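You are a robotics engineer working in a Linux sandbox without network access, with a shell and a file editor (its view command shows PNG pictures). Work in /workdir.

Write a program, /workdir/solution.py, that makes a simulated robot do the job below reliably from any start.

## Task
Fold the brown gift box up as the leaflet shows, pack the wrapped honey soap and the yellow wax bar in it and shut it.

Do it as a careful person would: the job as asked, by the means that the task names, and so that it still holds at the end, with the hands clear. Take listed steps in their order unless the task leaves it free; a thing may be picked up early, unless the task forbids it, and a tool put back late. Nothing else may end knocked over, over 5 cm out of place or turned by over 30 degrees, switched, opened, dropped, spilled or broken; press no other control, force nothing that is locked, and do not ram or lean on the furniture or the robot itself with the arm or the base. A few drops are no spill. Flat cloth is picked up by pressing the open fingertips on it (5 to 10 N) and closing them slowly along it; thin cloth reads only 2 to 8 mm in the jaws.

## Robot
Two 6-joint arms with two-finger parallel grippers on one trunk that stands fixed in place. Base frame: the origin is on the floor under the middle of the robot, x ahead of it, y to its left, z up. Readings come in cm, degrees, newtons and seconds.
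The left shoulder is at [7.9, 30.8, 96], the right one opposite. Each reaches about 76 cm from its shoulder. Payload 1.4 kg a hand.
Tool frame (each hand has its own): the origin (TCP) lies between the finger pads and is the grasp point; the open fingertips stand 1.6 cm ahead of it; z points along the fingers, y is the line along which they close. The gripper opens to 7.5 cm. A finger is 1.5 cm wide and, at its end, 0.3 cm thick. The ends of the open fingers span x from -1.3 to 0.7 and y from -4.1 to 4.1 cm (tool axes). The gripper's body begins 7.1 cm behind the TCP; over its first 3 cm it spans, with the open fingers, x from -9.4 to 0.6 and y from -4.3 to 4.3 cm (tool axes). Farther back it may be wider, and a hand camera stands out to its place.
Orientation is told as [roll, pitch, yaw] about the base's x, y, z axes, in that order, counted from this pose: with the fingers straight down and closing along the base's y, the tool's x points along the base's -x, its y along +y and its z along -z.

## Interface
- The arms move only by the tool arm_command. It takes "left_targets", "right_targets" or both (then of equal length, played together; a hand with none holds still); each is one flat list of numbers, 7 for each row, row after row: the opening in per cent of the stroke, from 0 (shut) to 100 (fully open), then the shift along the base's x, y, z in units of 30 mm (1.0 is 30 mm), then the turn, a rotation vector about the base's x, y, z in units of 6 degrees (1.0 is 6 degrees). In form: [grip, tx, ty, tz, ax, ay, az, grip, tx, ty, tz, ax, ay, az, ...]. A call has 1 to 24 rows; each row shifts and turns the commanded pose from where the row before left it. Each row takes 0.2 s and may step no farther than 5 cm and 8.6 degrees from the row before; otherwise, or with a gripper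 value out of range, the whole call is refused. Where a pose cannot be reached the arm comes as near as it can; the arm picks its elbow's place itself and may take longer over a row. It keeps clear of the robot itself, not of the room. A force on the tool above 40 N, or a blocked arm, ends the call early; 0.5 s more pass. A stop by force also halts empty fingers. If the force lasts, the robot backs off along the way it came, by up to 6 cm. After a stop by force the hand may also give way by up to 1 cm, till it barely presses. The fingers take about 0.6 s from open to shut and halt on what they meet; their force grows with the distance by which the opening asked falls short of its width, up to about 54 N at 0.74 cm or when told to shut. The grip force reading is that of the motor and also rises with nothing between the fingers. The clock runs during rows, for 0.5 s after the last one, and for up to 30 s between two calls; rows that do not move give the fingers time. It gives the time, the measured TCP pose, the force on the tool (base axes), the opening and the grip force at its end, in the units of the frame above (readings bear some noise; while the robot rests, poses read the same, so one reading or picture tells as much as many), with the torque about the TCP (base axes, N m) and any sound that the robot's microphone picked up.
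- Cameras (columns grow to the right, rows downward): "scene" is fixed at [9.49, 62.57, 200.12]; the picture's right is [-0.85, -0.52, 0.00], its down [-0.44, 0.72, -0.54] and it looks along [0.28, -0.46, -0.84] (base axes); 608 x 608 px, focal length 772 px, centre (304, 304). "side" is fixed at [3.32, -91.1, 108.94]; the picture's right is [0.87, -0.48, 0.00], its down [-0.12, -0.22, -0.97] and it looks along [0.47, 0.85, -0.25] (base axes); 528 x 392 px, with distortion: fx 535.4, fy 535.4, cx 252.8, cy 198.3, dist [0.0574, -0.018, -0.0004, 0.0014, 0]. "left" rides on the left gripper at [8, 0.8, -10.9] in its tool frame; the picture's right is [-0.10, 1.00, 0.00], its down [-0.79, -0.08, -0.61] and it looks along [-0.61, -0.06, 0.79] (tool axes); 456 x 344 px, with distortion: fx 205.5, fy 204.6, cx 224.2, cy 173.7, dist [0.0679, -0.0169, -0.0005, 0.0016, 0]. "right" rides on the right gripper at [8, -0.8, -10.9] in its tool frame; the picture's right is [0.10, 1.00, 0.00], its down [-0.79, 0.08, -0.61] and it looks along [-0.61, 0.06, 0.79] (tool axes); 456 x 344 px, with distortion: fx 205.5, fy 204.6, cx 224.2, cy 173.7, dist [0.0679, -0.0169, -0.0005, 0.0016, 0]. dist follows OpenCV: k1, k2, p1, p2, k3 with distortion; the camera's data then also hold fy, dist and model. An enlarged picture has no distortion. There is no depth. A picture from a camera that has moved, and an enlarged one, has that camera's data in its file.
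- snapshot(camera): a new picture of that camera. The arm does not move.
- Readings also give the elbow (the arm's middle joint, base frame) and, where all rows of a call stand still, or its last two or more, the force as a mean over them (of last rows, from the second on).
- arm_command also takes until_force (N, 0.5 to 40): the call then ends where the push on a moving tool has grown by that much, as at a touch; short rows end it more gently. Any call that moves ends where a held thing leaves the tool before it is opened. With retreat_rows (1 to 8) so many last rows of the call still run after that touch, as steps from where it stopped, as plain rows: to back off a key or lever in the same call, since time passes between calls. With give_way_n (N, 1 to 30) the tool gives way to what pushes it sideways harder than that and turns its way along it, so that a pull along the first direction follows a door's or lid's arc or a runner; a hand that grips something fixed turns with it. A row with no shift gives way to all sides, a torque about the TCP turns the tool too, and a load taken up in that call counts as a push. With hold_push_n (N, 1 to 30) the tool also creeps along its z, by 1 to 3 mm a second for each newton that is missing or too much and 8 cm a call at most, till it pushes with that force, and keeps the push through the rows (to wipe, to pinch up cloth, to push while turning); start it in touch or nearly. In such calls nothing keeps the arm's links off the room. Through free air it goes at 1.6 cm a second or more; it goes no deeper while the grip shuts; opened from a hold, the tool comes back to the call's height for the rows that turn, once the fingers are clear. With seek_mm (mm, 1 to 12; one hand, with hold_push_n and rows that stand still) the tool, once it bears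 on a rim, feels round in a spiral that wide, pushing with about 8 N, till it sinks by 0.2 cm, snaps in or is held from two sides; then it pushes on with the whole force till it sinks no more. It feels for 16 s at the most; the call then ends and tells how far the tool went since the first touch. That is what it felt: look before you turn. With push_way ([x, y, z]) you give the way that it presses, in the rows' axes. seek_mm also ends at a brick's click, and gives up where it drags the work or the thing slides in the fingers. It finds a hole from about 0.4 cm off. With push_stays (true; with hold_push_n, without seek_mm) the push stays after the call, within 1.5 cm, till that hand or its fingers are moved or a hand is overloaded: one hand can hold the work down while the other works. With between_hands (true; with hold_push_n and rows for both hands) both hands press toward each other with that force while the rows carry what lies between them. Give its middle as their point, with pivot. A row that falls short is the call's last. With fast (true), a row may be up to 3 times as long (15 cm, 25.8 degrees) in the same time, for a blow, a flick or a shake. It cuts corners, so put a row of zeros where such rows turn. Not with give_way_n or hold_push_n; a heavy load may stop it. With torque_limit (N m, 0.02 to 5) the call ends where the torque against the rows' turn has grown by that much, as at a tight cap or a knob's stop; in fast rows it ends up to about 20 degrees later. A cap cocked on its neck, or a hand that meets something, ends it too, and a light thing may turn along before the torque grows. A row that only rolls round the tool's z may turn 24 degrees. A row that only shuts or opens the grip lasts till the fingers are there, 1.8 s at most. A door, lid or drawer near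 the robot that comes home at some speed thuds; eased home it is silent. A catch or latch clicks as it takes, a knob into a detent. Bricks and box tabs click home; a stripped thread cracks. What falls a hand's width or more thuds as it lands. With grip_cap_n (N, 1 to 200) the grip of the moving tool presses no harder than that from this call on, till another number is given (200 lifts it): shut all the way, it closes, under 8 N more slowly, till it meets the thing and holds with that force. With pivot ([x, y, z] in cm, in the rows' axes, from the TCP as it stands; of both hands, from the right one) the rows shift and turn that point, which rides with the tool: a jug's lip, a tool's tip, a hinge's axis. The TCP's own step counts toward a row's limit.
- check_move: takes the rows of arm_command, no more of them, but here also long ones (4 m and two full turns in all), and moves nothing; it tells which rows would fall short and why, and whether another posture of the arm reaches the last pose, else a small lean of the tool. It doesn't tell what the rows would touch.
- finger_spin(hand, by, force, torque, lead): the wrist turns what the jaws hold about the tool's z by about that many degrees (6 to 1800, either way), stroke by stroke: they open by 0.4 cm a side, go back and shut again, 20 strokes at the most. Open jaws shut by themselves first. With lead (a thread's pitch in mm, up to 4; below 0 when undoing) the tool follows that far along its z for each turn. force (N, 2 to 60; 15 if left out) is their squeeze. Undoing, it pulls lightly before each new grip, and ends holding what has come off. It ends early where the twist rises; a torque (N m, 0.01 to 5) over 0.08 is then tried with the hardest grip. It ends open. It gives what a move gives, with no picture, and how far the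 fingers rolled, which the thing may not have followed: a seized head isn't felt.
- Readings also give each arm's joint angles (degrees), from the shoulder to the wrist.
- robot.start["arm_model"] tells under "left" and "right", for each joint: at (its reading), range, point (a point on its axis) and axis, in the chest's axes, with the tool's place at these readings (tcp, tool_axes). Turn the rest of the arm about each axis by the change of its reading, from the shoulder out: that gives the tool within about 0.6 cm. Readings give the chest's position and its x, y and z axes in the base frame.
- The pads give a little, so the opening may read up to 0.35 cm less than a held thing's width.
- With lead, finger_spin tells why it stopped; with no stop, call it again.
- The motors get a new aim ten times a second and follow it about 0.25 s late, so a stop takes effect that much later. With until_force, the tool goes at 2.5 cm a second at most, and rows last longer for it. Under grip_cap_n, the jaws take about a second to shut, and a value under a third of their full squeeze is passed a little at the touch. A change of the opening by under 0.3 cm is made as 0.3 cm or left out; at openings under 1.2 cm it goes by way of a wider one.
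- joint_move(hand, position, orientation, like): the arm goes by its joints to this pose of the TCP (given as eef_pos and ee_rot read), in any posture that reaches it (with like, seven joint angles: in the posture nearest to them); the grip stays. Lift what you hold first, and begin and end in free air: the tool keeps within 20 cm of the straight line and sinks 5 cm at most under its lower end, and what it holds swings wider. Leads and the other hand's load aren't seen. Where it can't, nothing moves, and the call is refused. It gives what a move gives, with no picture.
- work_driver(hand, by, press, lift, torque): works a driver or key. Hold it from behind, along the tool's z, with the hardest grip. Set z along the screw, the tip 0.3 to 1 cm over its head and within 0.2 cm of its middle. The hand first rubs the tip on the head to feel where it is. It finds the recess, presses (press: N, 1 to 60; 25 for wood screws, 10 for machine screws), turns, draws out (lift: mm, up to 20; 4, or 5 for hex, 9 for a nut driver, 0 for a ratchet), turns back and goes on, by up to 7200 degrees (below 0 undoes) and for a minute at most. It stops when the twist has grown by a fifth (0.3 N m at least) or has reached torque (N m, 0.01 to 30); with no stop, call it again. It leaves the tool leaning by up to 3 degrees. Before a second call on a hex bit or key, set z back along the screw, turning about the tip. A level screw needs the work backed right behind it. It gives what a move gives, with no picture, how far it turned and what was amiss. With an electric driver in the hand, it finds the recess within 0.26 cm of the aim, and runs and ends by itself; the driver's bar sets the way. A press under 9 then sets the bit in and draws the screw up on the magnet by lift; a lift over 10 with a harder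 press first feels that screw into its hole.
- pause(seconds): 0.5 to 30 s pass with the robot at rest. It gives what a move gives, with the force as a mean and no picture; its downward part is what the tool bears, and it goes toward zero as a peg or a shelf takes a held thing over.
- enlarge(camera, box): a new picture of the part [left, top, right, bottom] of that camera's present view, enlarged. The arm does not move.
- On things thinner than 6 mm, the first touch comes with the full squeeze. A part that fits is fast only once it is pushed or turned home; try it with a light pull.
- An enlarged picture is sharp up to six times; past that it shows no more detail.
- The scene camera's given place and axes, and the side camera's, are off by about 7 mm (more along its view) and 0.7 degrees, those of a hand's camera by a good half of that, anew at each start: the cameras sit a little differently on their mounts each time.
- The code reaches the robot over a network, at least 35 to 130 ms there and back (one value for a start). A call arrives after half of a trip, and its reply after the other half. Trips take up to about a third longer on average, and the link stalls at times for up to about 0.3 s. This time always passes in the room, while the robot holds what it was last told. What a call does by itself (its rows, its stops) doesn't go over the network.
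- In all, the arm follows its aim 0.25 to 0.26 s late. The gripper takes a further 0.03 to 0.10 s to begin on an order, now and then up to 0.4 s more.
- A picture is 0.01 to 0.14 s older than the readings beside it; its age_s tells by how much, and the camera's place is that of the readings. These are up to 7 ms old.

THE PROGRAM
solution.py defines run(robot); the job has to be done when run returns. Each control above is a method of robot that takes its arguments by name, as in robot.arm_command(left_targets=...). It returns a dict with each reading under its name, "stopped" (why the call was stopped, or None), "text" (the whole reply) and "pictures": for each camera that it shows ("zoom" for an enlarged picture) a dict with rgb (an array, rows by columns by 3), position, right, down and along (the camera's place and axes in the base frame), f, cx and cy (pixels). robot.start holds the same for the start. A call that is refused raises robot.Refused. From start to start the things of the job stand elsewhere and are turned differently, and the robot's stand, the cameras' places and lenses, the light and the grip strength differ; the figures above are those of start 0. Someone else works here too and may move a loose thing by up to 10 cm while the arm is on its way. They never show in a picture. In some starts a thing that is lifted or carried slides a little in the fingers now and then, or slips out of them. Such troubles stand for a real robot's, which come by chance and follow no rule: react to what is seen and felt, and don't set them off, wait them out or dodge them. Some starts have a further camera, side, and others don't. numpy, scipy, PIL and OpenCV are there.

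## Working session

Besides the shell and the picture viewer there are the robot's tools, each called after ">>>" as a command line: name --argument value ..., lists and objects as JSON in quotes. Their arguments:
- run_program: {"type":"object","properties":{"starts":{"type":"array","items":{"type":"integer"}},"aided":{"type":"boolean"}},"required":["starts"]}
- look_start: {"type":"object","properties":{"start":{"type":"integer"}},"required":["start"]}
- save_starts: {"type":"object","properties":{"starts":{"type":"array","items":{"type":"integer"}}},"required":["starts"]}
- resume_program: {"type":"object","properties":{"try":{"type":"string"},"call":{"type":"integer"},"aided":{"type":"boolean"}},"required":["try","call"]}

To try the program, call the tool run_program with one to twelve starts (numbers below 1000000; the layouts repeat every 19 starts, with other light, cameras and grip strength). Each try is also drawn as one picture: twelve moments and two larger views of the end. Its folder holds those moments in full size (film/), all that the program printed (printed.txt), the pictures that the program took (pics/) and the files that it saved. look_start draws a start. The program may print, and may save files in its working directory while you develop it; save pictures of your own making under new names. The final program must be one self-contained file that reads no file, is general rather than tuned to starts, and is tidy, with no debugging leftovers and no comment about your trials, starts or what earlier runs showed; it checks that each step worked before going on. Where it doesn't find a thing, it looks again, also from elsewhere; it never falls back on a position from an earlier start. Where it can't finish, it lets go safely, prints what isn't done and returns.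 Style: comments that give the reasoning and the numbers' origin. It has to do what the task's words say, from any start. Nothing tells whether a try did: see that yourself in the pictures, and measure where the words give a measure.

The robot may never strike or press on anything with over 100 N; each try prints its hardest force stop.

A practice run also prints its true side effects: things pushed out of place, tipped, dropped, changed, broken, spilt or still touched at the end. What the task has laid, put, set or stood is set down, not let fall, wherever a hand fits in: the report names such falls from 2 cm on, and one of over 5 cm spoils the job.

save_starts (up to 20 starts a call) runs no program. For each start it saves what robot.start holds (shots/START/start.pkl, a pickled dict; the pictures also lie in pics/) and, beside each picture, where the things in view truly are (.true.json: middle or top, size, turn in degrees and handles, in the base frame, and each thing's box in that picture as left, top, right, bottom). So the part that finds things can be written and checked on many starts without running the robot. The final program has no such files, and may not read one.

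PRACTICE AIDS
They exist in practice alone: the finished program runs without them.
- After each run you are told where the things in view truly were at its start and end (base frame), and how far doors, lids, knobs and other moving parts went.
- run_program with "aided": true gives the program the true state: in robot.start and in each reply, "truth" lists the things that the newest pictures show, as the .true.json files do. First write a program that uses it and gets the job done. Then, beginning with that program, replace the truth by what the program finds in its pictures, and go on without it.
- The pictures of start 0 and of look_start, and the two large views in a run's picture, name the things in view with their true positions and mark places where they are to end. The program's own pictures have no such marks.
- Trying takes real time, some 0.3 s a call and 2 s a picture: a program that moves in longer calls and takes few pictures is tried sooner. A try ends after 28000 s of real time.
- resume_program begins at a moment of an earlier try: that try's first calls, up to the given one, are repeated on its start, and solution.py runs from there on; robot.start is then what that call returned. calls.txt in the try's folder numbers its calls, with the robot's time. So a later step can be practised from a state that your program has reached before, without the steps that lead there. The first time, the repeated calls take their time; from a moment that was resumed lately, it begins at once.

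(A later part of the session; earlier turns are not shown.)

```bash
cd /workdir && ls && wc -l src/* exp/ops.py exp/cal.py && cat mk.sh lg.sh
```

```text
G.py
L.py
a1.py
a2.py
a3.py
a4.py
a5.py
a6.py
a7.py
exp
gm.py
lg.sh
mk.sh
old
outl.py
pics
rect.py
runs
sheet.py
shots
solution.py
src
start0
top.py
   20 src/lib0.py
   73 src/lib1.py
   69 src/lib2.py
  181 src/lib3.py
  236 exp/ops.py
   18 exp/cal.py
  597 total
#!/bin/bash
cat src/lib0.py src/lib1.py src/lib2.py src/lib3.py "$@" > solution.py
#!/bin/bash
d=$(ls -d /workdir/runs/* | tail -1); echo $d; grep -v '^cal\|^view\|^eye' $d/log.txt | cut -c1-${1:-220}
```

```bash
cd /workdir && cat src/lib0.py src/lib1.py src/lib2.py
```

```text
import numpy as np, cv2, pickle, time
from scipy.spatial.transform import Rotation as Rot
DOWN = np.diag([-1.0, 1.0, -1.0])
X,Y,Z=np.eye(3)
def rot(axis,deg):
    a=np.asarray(axis,float); return Rot.from_rotvec(a/np.linalg.norm(a)*np.radians(deg)).as_matrix()
def unit(v):
    v=np.asarray(v,float); return v/np.linalg.norm(v)
def axes(z,x):
    z=unit(z); x=np.asarray(x,float); x=unit(x-z*(x@z)); return np.stack([x,np.cross(z,x),z],1)
LOG=[]
def log(*a):
    s=' '.join(str(np.round(x,2).tolist()) if isinstance(x,(np.ndarray,float,list,tuple)) else str(x) for x in a)
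    with open('log.txt','a') as f: f.write(s+'\n')
def proj(c,P):
    d=P-c['position']; z=d@c['along']; x=d@c['right']/z; y=d@c['down']/z
    if 'dist' in c:
        k1,k2,p1,p2,k3=c['dist']; r2=x*x+y*y; k=1+r2*(k1+r2*(k2+r2*k3))
        x,y=x*k+2*p1*x*y+p2*(r2+2*x*x),y*k+p1*(r2+2*y*y)+2*p2*x*y
    return np.stack([c['cx']+c['f']*x,c['cy']+c.get('fy',c['f'])*y],-1)
TABLE=74.0; T=0.28
def _m(p): return [(-u,v) for u,v in p]
def _sym(p): return p+_m(p)[::-1]
PANELS={'base':(None,None,None,_sym([(9.33,-5.4),(9.33,5.4)])),
 'front':('base',(0,-5.4),(-1,0),_sym([(0.01,-10.63),(0.55,-10.78),(0.98,-11.2),(1.09,-11.71),(9.05,-11.71),(9.05,-5.4)])),
 'back':('base',(0,5.4),(1,0),_sym([(9.05,5.4),(9.05,11.75)])),
 'lid':('back',(0,11.69),(1,0),_sym([(8.3,11.69),(8.3,22.25)])),
 'tuck':('lid',(0,22.16),(1,0),_sym([(7.77,22.16),(7.77,25.78),(7.62,26.55),(7.05,27.35),(6.42,27.76),(5.55,27.94)]))}
for sd,s in (('R',1),('L',-1)):
    f=(lambda p:p) if s>0 else _m
    ear=[(9.0,5.77),(13.65,5.77),(14.02,6.17),(14.02,9.94),(11.48,11.37),(9.0,11.53)]
    PANELS['fear'+sd]=('front',(9*s,0),(0,-s),f([(u,-v) for u,v in ear]))
    PANELS['bear'+sd]=('back',(9*s,0),(0,-s),f(ear))
    PANELS['outer'+sd]=('base',(9.33*s,0),(0,-s),f([(9.33,-5.42),(9.95,-5.56),(15.72,-5.56),(15.72,5.56),(9.95,5.56),(9.33,5.42)]))
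    PANELS['top'+sd]=('outer'+sd,(15.63*s,0),(0,-s),f([(15.63,-5.12),(16.31,-5.1),(16.31,5.1),(15.63,5.12)]))
    PANELS['inner'+sd]=('top'+sd,(16.31*s,0),(0,-s),f([(16.31,-5.1),(22.48,-4.82),(22.48,-3.93),(22.78,-3.68),(22.78,-2.0),(22.48,-1.78),(22.48,1.78),(22.78,2.0),(22.78,3.68),(22.48,3.93),(22.48,4.82),(16.31,5.1)]))
    PANELS['wing'+sd]=('lid',(8.17*s,0),(0,-s),f([(8.17,12.05),(9.12,12.16),(9.98,12.5),(10.92,13.12),(11.85,14.0),(12.82,15.2),(13.63,16.46),(13.63,19.66),(8.17,21.66)]))
def H(R=np.eye(3),p=(0,0,0)):
    M=np.eye(4); M[:3,:3]=R; M[:3,3]=p; return M
def ap(M,P): return np.asarray(P,float)@M[:3,:3].T+M[:3,3]
def rodr(a,deg):
    t=np.radians(deg); K=np.array([[0,-a[2],a[1]],[a[2],0,-a[0]],[-a[1],a[0],0]]); return np.eye(3)+np.sin(t)*K+(1-np.cos(t))*K@K
def about(p,a,deg):
    R=rodr(a,deg); return H(R,p-R@p)
def box_frame(x,y,yaw): return H(rodr(Z,yaw),(x,y,TABLE))
def fold(ang):
    M={}
    for n,(par,p,a,_) in PANELS.items():
        M[n]=np.eye(4) if par is None else M[par]@about(np.array([*p,T/2]),np.array([*a,0.]),ang.get(n,0.))
    return M
def poly3(n,w): 
    p=np.array(PANELS[n][3]); return np.c_[p,np.full(len(p),w)]
def cam_pose(c): return H(np.stack([c['right'],c['down'],c['along']],1),c['position'])
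def ortho(M):
    u,_,vt=np.linalg.svd(M[:3,:3]); return H(u@vt,M[:3,3])
def projM(c,M,P):
    d=(P-M[:3,3])@M[:3,:3]; z=np.maximum(d[...,2],0.5); x=d[...,0]/z; y=d[...,1]/z
    if 'dist' in c:
        k1,k2,p1,p2,k3=c['dist']; r2=np.minimum(x*x+y*y,2.6); k=1+r2*(k1+r2*(k2+r2*k3))
        x,y=x*k+2*p1*x*y+p2*(r2+2*x*x),y*k+p1*(r2+2*y*y)+2*p2*x*y
    return np.stack([c['cx']+c['f']*x,c['cy']+c.get('fy',c['f'])*y],-1)
def dens(P,step=0.7):
    out=[]
    for a,b in zip(P,np.roll(P,-1,0)):
        n=max(1,int(np.linalg.norm(b-a)/step)); out+=[a+(b-a)*i/n for i in range(n)]
    return np.array(out)
def overlay(c,M,B,ang,scale=1,col=(255,0,255)):
    im=cv2.resize(c['rgb'],None,fx=scale,fy=scale,interpolation=cv2.INTER_CUBIC); F=fold(ang)
    for n in PANELS:
        q=projM(c,M,ap(B@F[n],dens(poly3(n,T))))*scale-0.5
        cv2.polylines(im,[np.round(np.clip(q,-3e3,3e3)*16).astype(np.int32)],True,col,1,cv2.LINE_AA,4)
    return im
class Kin:
    def __init__(s,start,h):
        m=start['arm_model'][h]; k=[0,1,3,4,5,6]; c=np.array(start['chest position'])
        s.q0=np.array(m['at'])[k]; s.pt=np.array(m['point'])[k]+c; s.ax=np.array([unit(m['axis'][i]) for i in k]); s.lim=np.array(m['range'])[k]
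        s.T0=ortho(H(np.array(m['tool_axes']).T,np.array(m['tcp'])+c))
    def fk(s,q,full=False):
        M=np.eye(4); pts=[];axs=[]
        for i in range(6):
            pts.append(ap(M,s.pt[i])); axs.append(M[:3,:3]@s.ax[i]); M=M@about(s.pt[i],s.ax[i],q[i]-s.q0[i])
        return (M@s.T0,np.array(pts),np.array(axs)) if full else M@s.T0
    def jac(s,q):
        M,pts,axs=s.fk(q,True); return M,np.vstack([np.cross(axs,M[:3,3]-pts).T*np.pi/180,axs.T])
    def ik(s,p,R,q):
        q=np.array(q,float)
        for _ in range(60):
            M,J=s.jac(q); e=np.r_[p-M[:3,3],Rot.from_matrix(R@M[:3,:3].T).as_rotvec(degrees=True)]
            if np.abs(e).max()<0.02: return q,True
            d=np.linalg.solve(J.T@J+1e-4*np.eye(6),J.T@e); q=np.clip(q+d*min(1,15/np.abs(d).max()),s.lim[:,0],s.lim[:,1])
        return q,False
def truth_box(tr):
    b=[t for t in tr if t['name']=='brown gift box'][0]; return b['centre'][0],b['centre'][1],b['yaw']
from scipy.ndimage import map_coordinates
def _samples(step=0.6):
    out={}
    for n in PANELS:
        P=poly3(n,0.); area=np.sum(P[:,0]*np.roll(P[:,1],-1)-P[:,1]*np.roll(P[:,0],-1)); pts=[];tan=[]
        for a,b in zip(P,np.roll(P,-1,0)):
            L=np.linalg.norm(b-a)
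            if L<0.5: continue
            k=max(1,int(L/step))
            for i in range(k): pts.append(a+(b-a)*(i+.5)/k); tan.append((b-a)/L*np.sign(area))
        tan=np.array(tan); out[n]=(np.array(pts),tan,np.cross(tan,Z))
    return out
SAMPLES=_samples()
def prep(c):
    if 'hue' not in c:
        im=cv2.GaussianBlur(c['rgb'].astype(np.float32),(0,0),0.7)+6
        c['hue']=np.log(im[...,0]/im[...,1]); c['sat']=np.log(im[...,1]/im[...,2]); c['val']=im[...,1]
    return c
def model_mask(c,M,B,F):
    m=np.zeros(c['rgb'].shape[:2],np.uint8)
    for n in PANELS:
        for w in (0,T):
            q=projM(c,M,ap(B@F[n],dens(poly3(n,w),1.5)))-0.5
            cv2.fillPoly(m,[np.round(np.clip(q,-3e3,3e3)*16).astype(np.int32)],1,cv2.LINE_8,4)
    return m
def find_edges(c,M,B,ang,reach):
    """silhouette points of the model matched to card/table borders; reach in cm"""
    prep(c); F=fold(ang); mask=model_mask(c,M,B,F); h,w=mask.shape
    names=[];loc=[];Q=[];N=[];S=[]
    for n,(p,t,o) in SAMPLES.items():
        A=B@F[n]; q0=projM(c,M,ap(A,p)); q1=projM(c,M,ap(A,p+[0,0,T]))
        d=projM(c,M,ap(A,p+0.05*t))-q0; d/=np.linalg.norm(d,axis=1)[:,None]+1e-9; nn=np.c_[d[:,1],-d[:,0]]
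        nn*=np.sign(((projM(c,M,ap(A,p+0.05*o))-q0)*nn).sum(1))[:,None]
        up=((q1-q0)*nn).sum(1)>0; q=np.where(up[:,None],q1,q0); z=(ap(A,p)-M[:3,3])@M[:3,2]
        e=np.floor(q+nn*2.5).astype(int); ok=(z>3)&(e[:,0]>2)&(e[:,0]<w-3)&(e[:,1]>2)&(e[:,1]<h-3)
        ok[ok]=mask[e[ok,1],e[ok,0]]==0
        names+=[n]*ok.sum(); loc.append((p+up[:,None]*[0,0,T])[ok]); Q.append(q[ok]); N.append(nn[ok]); S.append(c['f']/z[ok])
    names=np.array(names); loc,Q,N,S=map(np.concatenate,(loc,Q,N,S))
    if len(Q)==0: return names,loc,Q,N,S,0
    r=np.maximum(reach*S,2.5); K=int(min(r.max(),80))+5; k=np.arange(-K,K+1)
    P=Q[:,None]+N[:,None]*k[None,:,None]-0.5
    get=lambda a: map_coordinates(c[a],[P[...,1],P[...,0]],order=1,mode='constant',cval=0)
    hue,sat=get('hue'),get('sat')
    card=(hue>0.08)&(hue<0.42)&(sat>0.12); green=(hue<-0.08)&(sat>-0.02)
    cross=(hue[:,3:-4]>0)&(hue[:,4:-3]<=0)&(card[:,1:-6]|card[:,:-7])&green[:,6:-1]&green[:,7:]
    pos=k[3:-4]+hue[:,3:-4]/np.maximum(hue[:,3:-4]-hue[:,4:-3],1e-6)
    cost=np.where(cross&(np.abs(pos)<=r[:,None]),np.abs(pos),1e9); j=cost.argmin(1); i=np.arange(len(j)); ok=cost[i,j]<1e8
    return names[ok],loc[ok],(Q+N*pos[i,j][:,None])[ok],N[ok],S[ok],len(Q)
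def fit(cams,state,x0,sig,reaches=(2,1.5,1,0.6,0.4,0.3,0.2,0.2),prior=None):
    """state(x)->(camera poses,B,ang); residuals in cm at the card"""
    x=np.array(x0,float); prior=x.copy() if prior is None else prior; sig=np.array(sig,float)
    for reach in reaches:
        Ms,B,ang=state(x); E=[find_edges(c,M,B,ang,reach) for c,M in zip(cams,Ms)]
        def res(x):
            Ms,B,ang=state(x); F=fold(ang); out=[]
            for c,M,(names,loc,Q,N,S,_) in zip(cams,Ms,E):
                P=np.empty_like(loc)
                for n in set(names): P[names==n]=ap(B@F[n],loc[names==n])
                out.append(((projM(c,M,P)-Q)*N).sum(1)/S)
            return np.concatenate(out)
        r=res(x); J=np.stack([(res(x+np.eye(len(x))[i]*0.01)-r)/0.01 for i in range(len(x))],1); d=np.zeros(len(x))
        for _ in range(5):
            e=r+J@d; w=1/(1+(e/(0.3*reach))**2)**2/(0.15+0.3*reach)**2
            A=J.T@(J*w[:,None])+np.diag(1/sig**2); d=np.linalg.solve(A,-J.T@(w*r)-(x-prior)/sig**2)
        x=x+d
    e=r+J@d
    return x,dict(n=len(e),of=sum(k[5] for k in E),rms=float(np.sqrt(np.mean(e**2))) if len(e) else 9,sd=np.sqrt(np.diag(np.linalg.inv(A))))
def nudge(M,x,p):
    R=Rot.from_rotvec(x[3:6],degrees=True).as_matrix(); return H(R,p-R@p+x[:3])@M
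```

```bash
cd /workdir && cat src/lib3.py
```

```text
from collections import namedtuple
import re
def inv(M): return H(M[:3,:3].T,-M[:3,:3].T@M[:3,3])
def rv(R): return Rot.from_matrix(R).as_rotvec(degrees=True)
def diff(A,B): return np.r_[A[:3,3]-B[:3,3],rv(A[:3,:3]@B[:3,:3].T)]
def blend(A,B,t): return H(Rot.from_rotvec(rv(B[:3,:3]@A[:3,:3].T)*t,degrees=True).as_matrix()@A[:3,:3],A[:3,3]+(B[:3,3]-A[:3,3])*t)
TIP=np.array([0.05,0,1.6]); O3=np.zeros(3)
def at(p,R,local=TIP): return H(R,np.asarray(p,float)-R@np.asarray(local,float))
def shifted(M,d): return H(M[:3,:3],M[:3,3]+d)
To=namedtuple('To','pose gap force at',defaults=(None,)*4)
class Unreachable(Exception): pass
class Stopped(Exception): pass
class Arm(Kin):
    SIG=np.r_[[1.5,1.5,1.5,2,2.5,2.5],[.6,.6,.6,.8,1.2,.5],[.4,.4,.4,.7,.7,2.],[.01,.1,.15,.5,.7,.01]]
    off=O3; K=np.array([80,80,80,10,10,10.]); DRAG=np.array([.06,.25,.12,.12,.2,.08])
    def __init__(s,start,h):
        Kin.__init__(s,start,h); s.h=h; s.side=1 if h=='left' else -1; s.par=np.zeros(24)
        s.eye=inv(s.read(start))@ortho(cam_pose(start['pictures'][h])); s.eye0=s.eye.copy()
        s.gap=min(7.5,start[h+'_gripper_width']); s.sync(start)
    def read(s,r): return H(Rot.from_euler('xyz',r[s.h+'_ee_rot'],degrees=True).as_matrix()@DOWN,r[s.h+'_eef_pos'])
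    def joints(s,r): return np.array(r[s.h+'_joint angles'])[[0,1,3,4,5,6]]
    def sync(s,r):
        s.cmd=s.read(r); s.q=s.joints(r); s.goal=s.where(r); s.bias=np.zeros(6); s.force=O3; s.at=TIP; s.way=np.zeros(6)
    def load(s,q):
        M,pts,axs=s.fk(q,True); c=np.array([(pts[1]+pts[2])/2,(pts[2]+pts[3])/2,pts[4],pts[5],ap(M,[-4.4,0,-9])]); m=np.array([1.4,1,.45,.4,.7])
        return np.array([np.cross(m[max(j-1,0):]@(c[max(j-1,0):]-pts[j]),-Z)@axs[j] for j in range(6)])*.098
    def true(s,q,par=None,tau=None):
        p=s.par if par is None else par; tau=s.load(q) if tau is None else tau
        return shifted(nudge(s.fk(q+p[:6]+p[18:]*tau),p[6:12],np.array([35,0,80.]))@nudge(np.eye(4),p[12:18],np.zeros(3)),s.off)
    def where(s,r,par=None):
        q=s.joints(r); return s.true(q,par)@inv(s.fk(q))@s.read(r)
    def solve(s,M,q,point=TIP):
        """joints that put the point where M has it; the turn gives way at a joint's limit"""
        q=np.array(q,float); lo,hi=s.lim[:,0]+2,s.lim[:,1]-2; w=np.array([1,1,1,.02,.02,.02])
        for _ in range(40):
            A=s.true(q); e=np.r_[ap(M,point)-ap(A,point),diff(M,A)[3:]]
            if np.abs(e).max()<0.02: break
            F,pts,axs=s.fk(q,True); J=np.vstack([np.cross(axs,ap(F,point)-pts).T*np.pi/180,axs.T])*w[:,None]
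            for _ in range(3):
                d=np.linalg.solve(J.T@J+1e-6*np.eye(6),J.T@(e*w)); out=((q<=lo)&(d<0))|((q>=hi)&(d>0))
                if not out.any(): break
                J[:,out]=0
            if np.abs(d).max()<.01: break
            q=np.clip(q+d*min(1,10/np.abs(d).max()),lo,hi)
        return q,np.linalg.norm(e[:3]),np.linalg.norm(e[3:])
    def wind(s,q,force,point):
        M,pts,axs=s.fk(q,True); return np.degrees(np.cross(axs,ap(M,point)-pts)@force/100/s.K)
class Bot:
    def __init__(s,robot):
        s.robot=robot; s.r=robot.start; s.pics={}; s.data=[]
        s.L=Arm(s.r,'left'); s.R=Arm(s.r,'right'); s.n=0; s.cams={k:{a:b for a,b in v.items()} for k,v in s.r['pictures'].items()}; s.B=None; s.ang={}
    def mark(s,name):
        d={k:v for k,v in s.__dict__.items() if k not in ('robot','pics','data')}
        for k in 'LR': d[k]=dict(d[k].__dict__)
        pickle.dump(d,open('state_%s.pkl'%name,'wb')); log('MARK',name,'call',s.n)
    def call(s,name,**kw):
        r=getattr(s.robot,name)(**kw); s.n+=1
        if 'left_eef_pos' in r:
            s.r=r; extra=[l for l in r['text'].split('\n') if not l.startswith(('t:','left_','right_','chest','left joints','right joints','stops so far'))]
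            if extra: log('  >>',s.n,' | '.join(extra))
        return r
    def plan(s,a,wps,step,deg):
        rows=[]; worst=0; M0,g0,F0,q,way,P=a.goal,a.gap,a.force,a.q,a.way,a.at
        for w in wps:
            w=w if isinstance(w,To) else To(w)
            M1=M0 if w.pose is None else w.pose; g1=g0 if w.gap is None else w.gap; F1=F0 if w.force is None else np.array(w.force,float); P=P if w.at is None else np.array(w.at,float)
            d=diff(M1,M0); n=max(1,int(np.ceil(max(np.linalg.norm(d[:3])/step,np.linalg.norm(d[3:])/deg,np.linalg.norm(F1-F0)/3)-1e-6)))
            for i in range(1,n+1):
                M=blend(M0,M1,i/n); F=F0+(F1-F0)*i/n; g=g0+(g1-g0)*i/n
                q1,miss,turn=a.solve(M,q,P)
                if miss>.4 or turn>40: log('UNREACH',a.h,M[:3,3],q1,miss,turn); raise Unreachable()
                if turn>.1: M=a.true(q1); worst=max(worst,turn)
                way=np.clip(way+(q1-q)/.3,-1,1); q=q1
                rows.append((a.fk(np.clip(q+a.bias+a.wind(q,F,P)+way*a.DRAG,a.lim[:,0],a.lim[:,1])),M,g,q,F,P,way))
            M0,g0,F0=M1,g1,F1
        if worst>3: log('  leans',a.h,round(worst),'last',round(turn))
        return rows
    def move(s,*jobs,step=3.0,deg=7.5,**opt):
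        """move(arm,[poses],arm2,[poses])"""
        now=lambda a:(a.cmd,a.goal,a.gap,a.q,a.force,a.at,a.way)
        P={a:s.plan(a,w,step,deg) for a,w in zip(jobs[::2],jobs[1::2])}; n=max(map(len,P.values()))
        P={a:p+p[-1:]*(n-len(p)) for a,p in P.items()}; i=0; again=0
        while i<n:
            args={a.h+'_targets':[] for a in P}; sent=[]
            while i<n and len(sent)<24:
                D={a:diff(P[a][i][0],a.cmd) for a in P}; k=int(max(max(np.linalg.norm(d[:3])/4.8,np.linalg.norm(d[3:])/8.4) for d in D.values()))+1
                for a,d in D.items():
                    C=blend(a.cmd,P[a][i][0],1/k); _,a.goal,a.gap,a.q,a.force,a.at,a.way=P[a][i]; a.cmd=C
                    args[a.h+'_targets']+=[float(np.clip(a.gap/.075,0,100)),*map(float,d[:3]/k/3),*map(float,d[3:]/k/6)]
                sent.append(i); i+=k==1
            r=s.call('arm_command',**args,**opt)
            if r['stopped'] and 'left the tool' in r['text'] and again<4:
                again+=1; i=sent[min(int(re.search(r'in row (\d+)',r['text']).group(1)),len(sent))-1]
                for a in (s.L,s.R):
                    if a not in P: P[a]=[now(a)]*n
                    a.cmd=a.read(r)
            elif r['stopped']:
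                for a in (s.L,s.R): a.sync(r)
                raise Stopped(r['stopped'])
    def grip(s,a,gap,cap=200):
        a.gap=gap
        for _ in range(3):
            w=s.r[a.h+'_gripper_width']; r=s.call('arm_command',**{a.h+'_targets':[float(np.clip(gap/.075,0,100)),0,0,0,0,0,0]},grip_cap_n=cap)
            if r['stopped']:
                for k in (s.L,s.R): k.sync(r)
            if abs(r[a.h+'_gripper_width']-w)<.1 or abs(r[a.h+'_gripper_width']-gap)<.15: break
        return r[a.h+'_gripper_width']
    def free(s,a,poses):
        rows=[]; C,q=a.cmd,a.q
        for M in poses:
            q,miss,turn=a.solve(M,q)
            if miss>.1 or turn>1: return False
            d=diff(a.fk(q),C); C=a.fk(q); rows+=[a.gap/.075,*map(float,d[:3]/3),*map(float,d[3:]/6)]
        r=s.robot.check_move(**{a.h+'_targets':rows}); s.n+=1; return 'short' not in r['text']
    def lag(s,a):
        M=a.where(s.r); return np.r_[ap(a.goal,a.at)-ap(M,a.at),diff(a.goal,M)[3:]]
    def trim(s,*arms,n=2,tol=0.06):
        for _ in range(n):
            jobs=[]
            for a in arms:
                if np.linalg.norm(s.lag(a)[:3])>tol: a.bias=a.bias+np.linalg.solve(a.jac(a.q)[1],diff(a.goal,a.where(s.r))); jobs+=[a,[To()]]
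            if jobs: s.move(*jobs)
    def snap(s,name,cam,box=None):
        r=s.call('snapshot',camera=cam) if box is None else s.call('enlarge',camera=cam,box=[int(b) for b in box])
        p=dict(list(r['pictures'].values())[0]); p['truth']=r.get('truth'); p['read']={k:v for k,v in s.r.items() if k.startswith(('left_','right_'))}
        if cam in('left','right'): a=s.L if cam=='left' else s.R; p['M']=a.where(s.r)@a.eye
        p['B']=s.B; p['cam']=cam; p['hands']={a.h:(a.where(s.r),s.r[a.h+'_gripper_width']) for a in (s.L,s.R)}
        if name: s.pics[name]=dict(p)
        return p
    def zoom(s,name,cam,P,half):
        c=s.cams[cam]; q=proj(c,np.array(P,float)); r=half*c['f']/np.linalg.norm(np.array(P)-c['position'])
        Hh,W=c['rgb'].shape[:2]; r=min(r,Hh/2); q=np.clip(q,r,[W-r,Hh-r])
        return s.snap(name,cam,[q[0]-r,q[1]-r,q[0]+r,q[1]+r])
    def peek(s,name,loc=(0,0,5),half=20,cams=('scene','side')):
        for c in cams:
            if c in s.cams: p=s.zoom(name+'_'+c[:2],c,ap(s.B,loc),half); note(s,p)
        log('PEEK',name,s.n,state(s))
    def save(s): pickle.dump(s.pics,open('pics.pkl','wb')); pickle.dump(s.data,open('data.pkl','wb'))
def restore(robot,path):
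    b=Bot.__new__(Bot); b.robot=robot; b.pics={}; b.data=[]; b.__dict__.update(pickle.load(open('/workdir/runs/'+path,'rb')))
    for k in 'LR':
        a=Arm.__new__(Arm); a.__dict__.update(getattr(b,k)); setattr(b,k,a)
        if not hasattr(a,'gap'): a.gap=a.grip*.075; a.bias=np.zeros(6); a.force=O3; a.at=TIP; a.way=np.zeros(6)
    return b
NAMES={'front wall':'front','back wall':'back','lid':'lid','tuck flap':'tuck'}
for _s,_k in (('left','L'),('right','R')): NAMES.update({_s+' front ear':'fear'+_k,_s+' back ear':'bear'+_k,_s+' outer wall':'outer'+_k,_s+' wall top':'top'+_k,_s+' inner wall':'inner'+_k,_s+' lid wing':'wing'+_k})
def note(b,c):
    b.fresh=set(getattr(b,'fresh',()))
    for t in c['truth'] or []:
        if t['name']=='brown gift box': b.tb=t; b.fresh.add('box')
        elif t['name'][15:] in NAMES and 'now' in t: b.ang[NAMES[t['name'][15:]]]=t['now']; b.fresh.add(NAMES[t['name'][15:]])
r1=lambda x:' '.join('%.1f'%k for k in x)
def state(b):
    s=' '.join('%s=%.0f'%(k,v) for k,v in sorted(b.ang.items()) if k in b.fresh and abs(v)>.7 and abs(v-getattr(b,'told',{}).get(k,0))>.7)
    b.told={**getattr(b,'told',{}),**{k:v for k,v in b.ang.items() if k in b.fresh}}
    if 'box' in b.fresh: s+=' | box '+r1([*ap(inv(b.B),b.tb['centre'])[:2],(b.tb['yaw']-np.degrees(np.arctan2(b.B[1,0],b.B[0,0]))+180)%360-180])+(' tilt %s'%b.tb['tilt'] if b.tb['tilt'] else '')
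    b.fresh=set(); return s
def tell(b,name,a):
    M=a.where(b.r); Rb=b.B[:3,:3].T; lag=b.lag(a)
    return '%s %s%d tip %s lag %s (%.0f) F %s w %.2f'%(name,a.h[0],b.n,r1(ap(inv(b.B),ap(M,a.at))),r1(Rb@lag[:3]),np.linalg.norm(lag[3:]),' '.join('%.0f'%k for k in Rb@b.r[a.h+'_contact_force']),b.r[a.h+'_gripper_width'])
def cam(b,name,a,box=None,also=None):
    c=b.snap(name,a.h,box); note(b,c); log(tell(b,name,a),'|',state(b),*(['| other lag',r1(b.B[:3,:3].T@b.lag(also)[:3])] if also else []))
def pol(c,a,r): return c[0]+r*np.cos(np.radians(a)),c[1]+r*np.sin(np.radians(a))
def tip_pixels(c,M,width):
    """the two fingertips' ends in an enlarged picture over the card; M: camera in tool frame"""
    g=cv2.GaussianBlur(c['rgb'][...,0].astype(np.float32),(0,0),1.0); out=[]; s=c['f']/14.4
    for y in (-1,1):
        q=projM(c,M,np.array([0.6,y*(width/2+.15),1.55])); x0,y0=np.maximum(q-1.3*s,0).astype(int); x1,y1=(q+[1.3*s,2*s]).astype(int)
        w=g[y0:y1,x0:x1]; m=(w<(np.percentile(w,5)+np.median(w[:int(.4*s)]))/2).astype(np.uint8)
        n,l,st,_=cv2.connectedComponentsWithStats(m); m=l==1+np.argmax(st[1:,4])
        top=np.argmax(m.sum(1)>=2); k=int(.25*s); xs=np.nonzero(m[top:top+k])[1]
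        out.append([x0+xs.mean()+.5,y0+top])
    return np.array(out)
def calibrate(b,arm,views):
    from scipy.optimize import least_squares
    D=[(arm.joints(r),inv(arm.fk(arm.joints(r)))@arm.read(r),arm.load(arm.joints(r)),M@inv(arm.eye)) for r,M in views]
    def res(p): return np.array([diff(arm.true(q,p,tau)@E,M) for q,E,tau,M in D])
    w=np.array([1/.08]*3+[1/.25]*3)
    s=least_squares(lambda p:np.r_[(res(p)*w).ravel(),p/arm.SIG],arm.par,loss='soft_l1'); arm.par=s.x
    log('cal',arm.h,'rms',np.sqrt((res(s.x)**2).mean(0)),'par',s.x)
U,V,W=X,Y,Z
```

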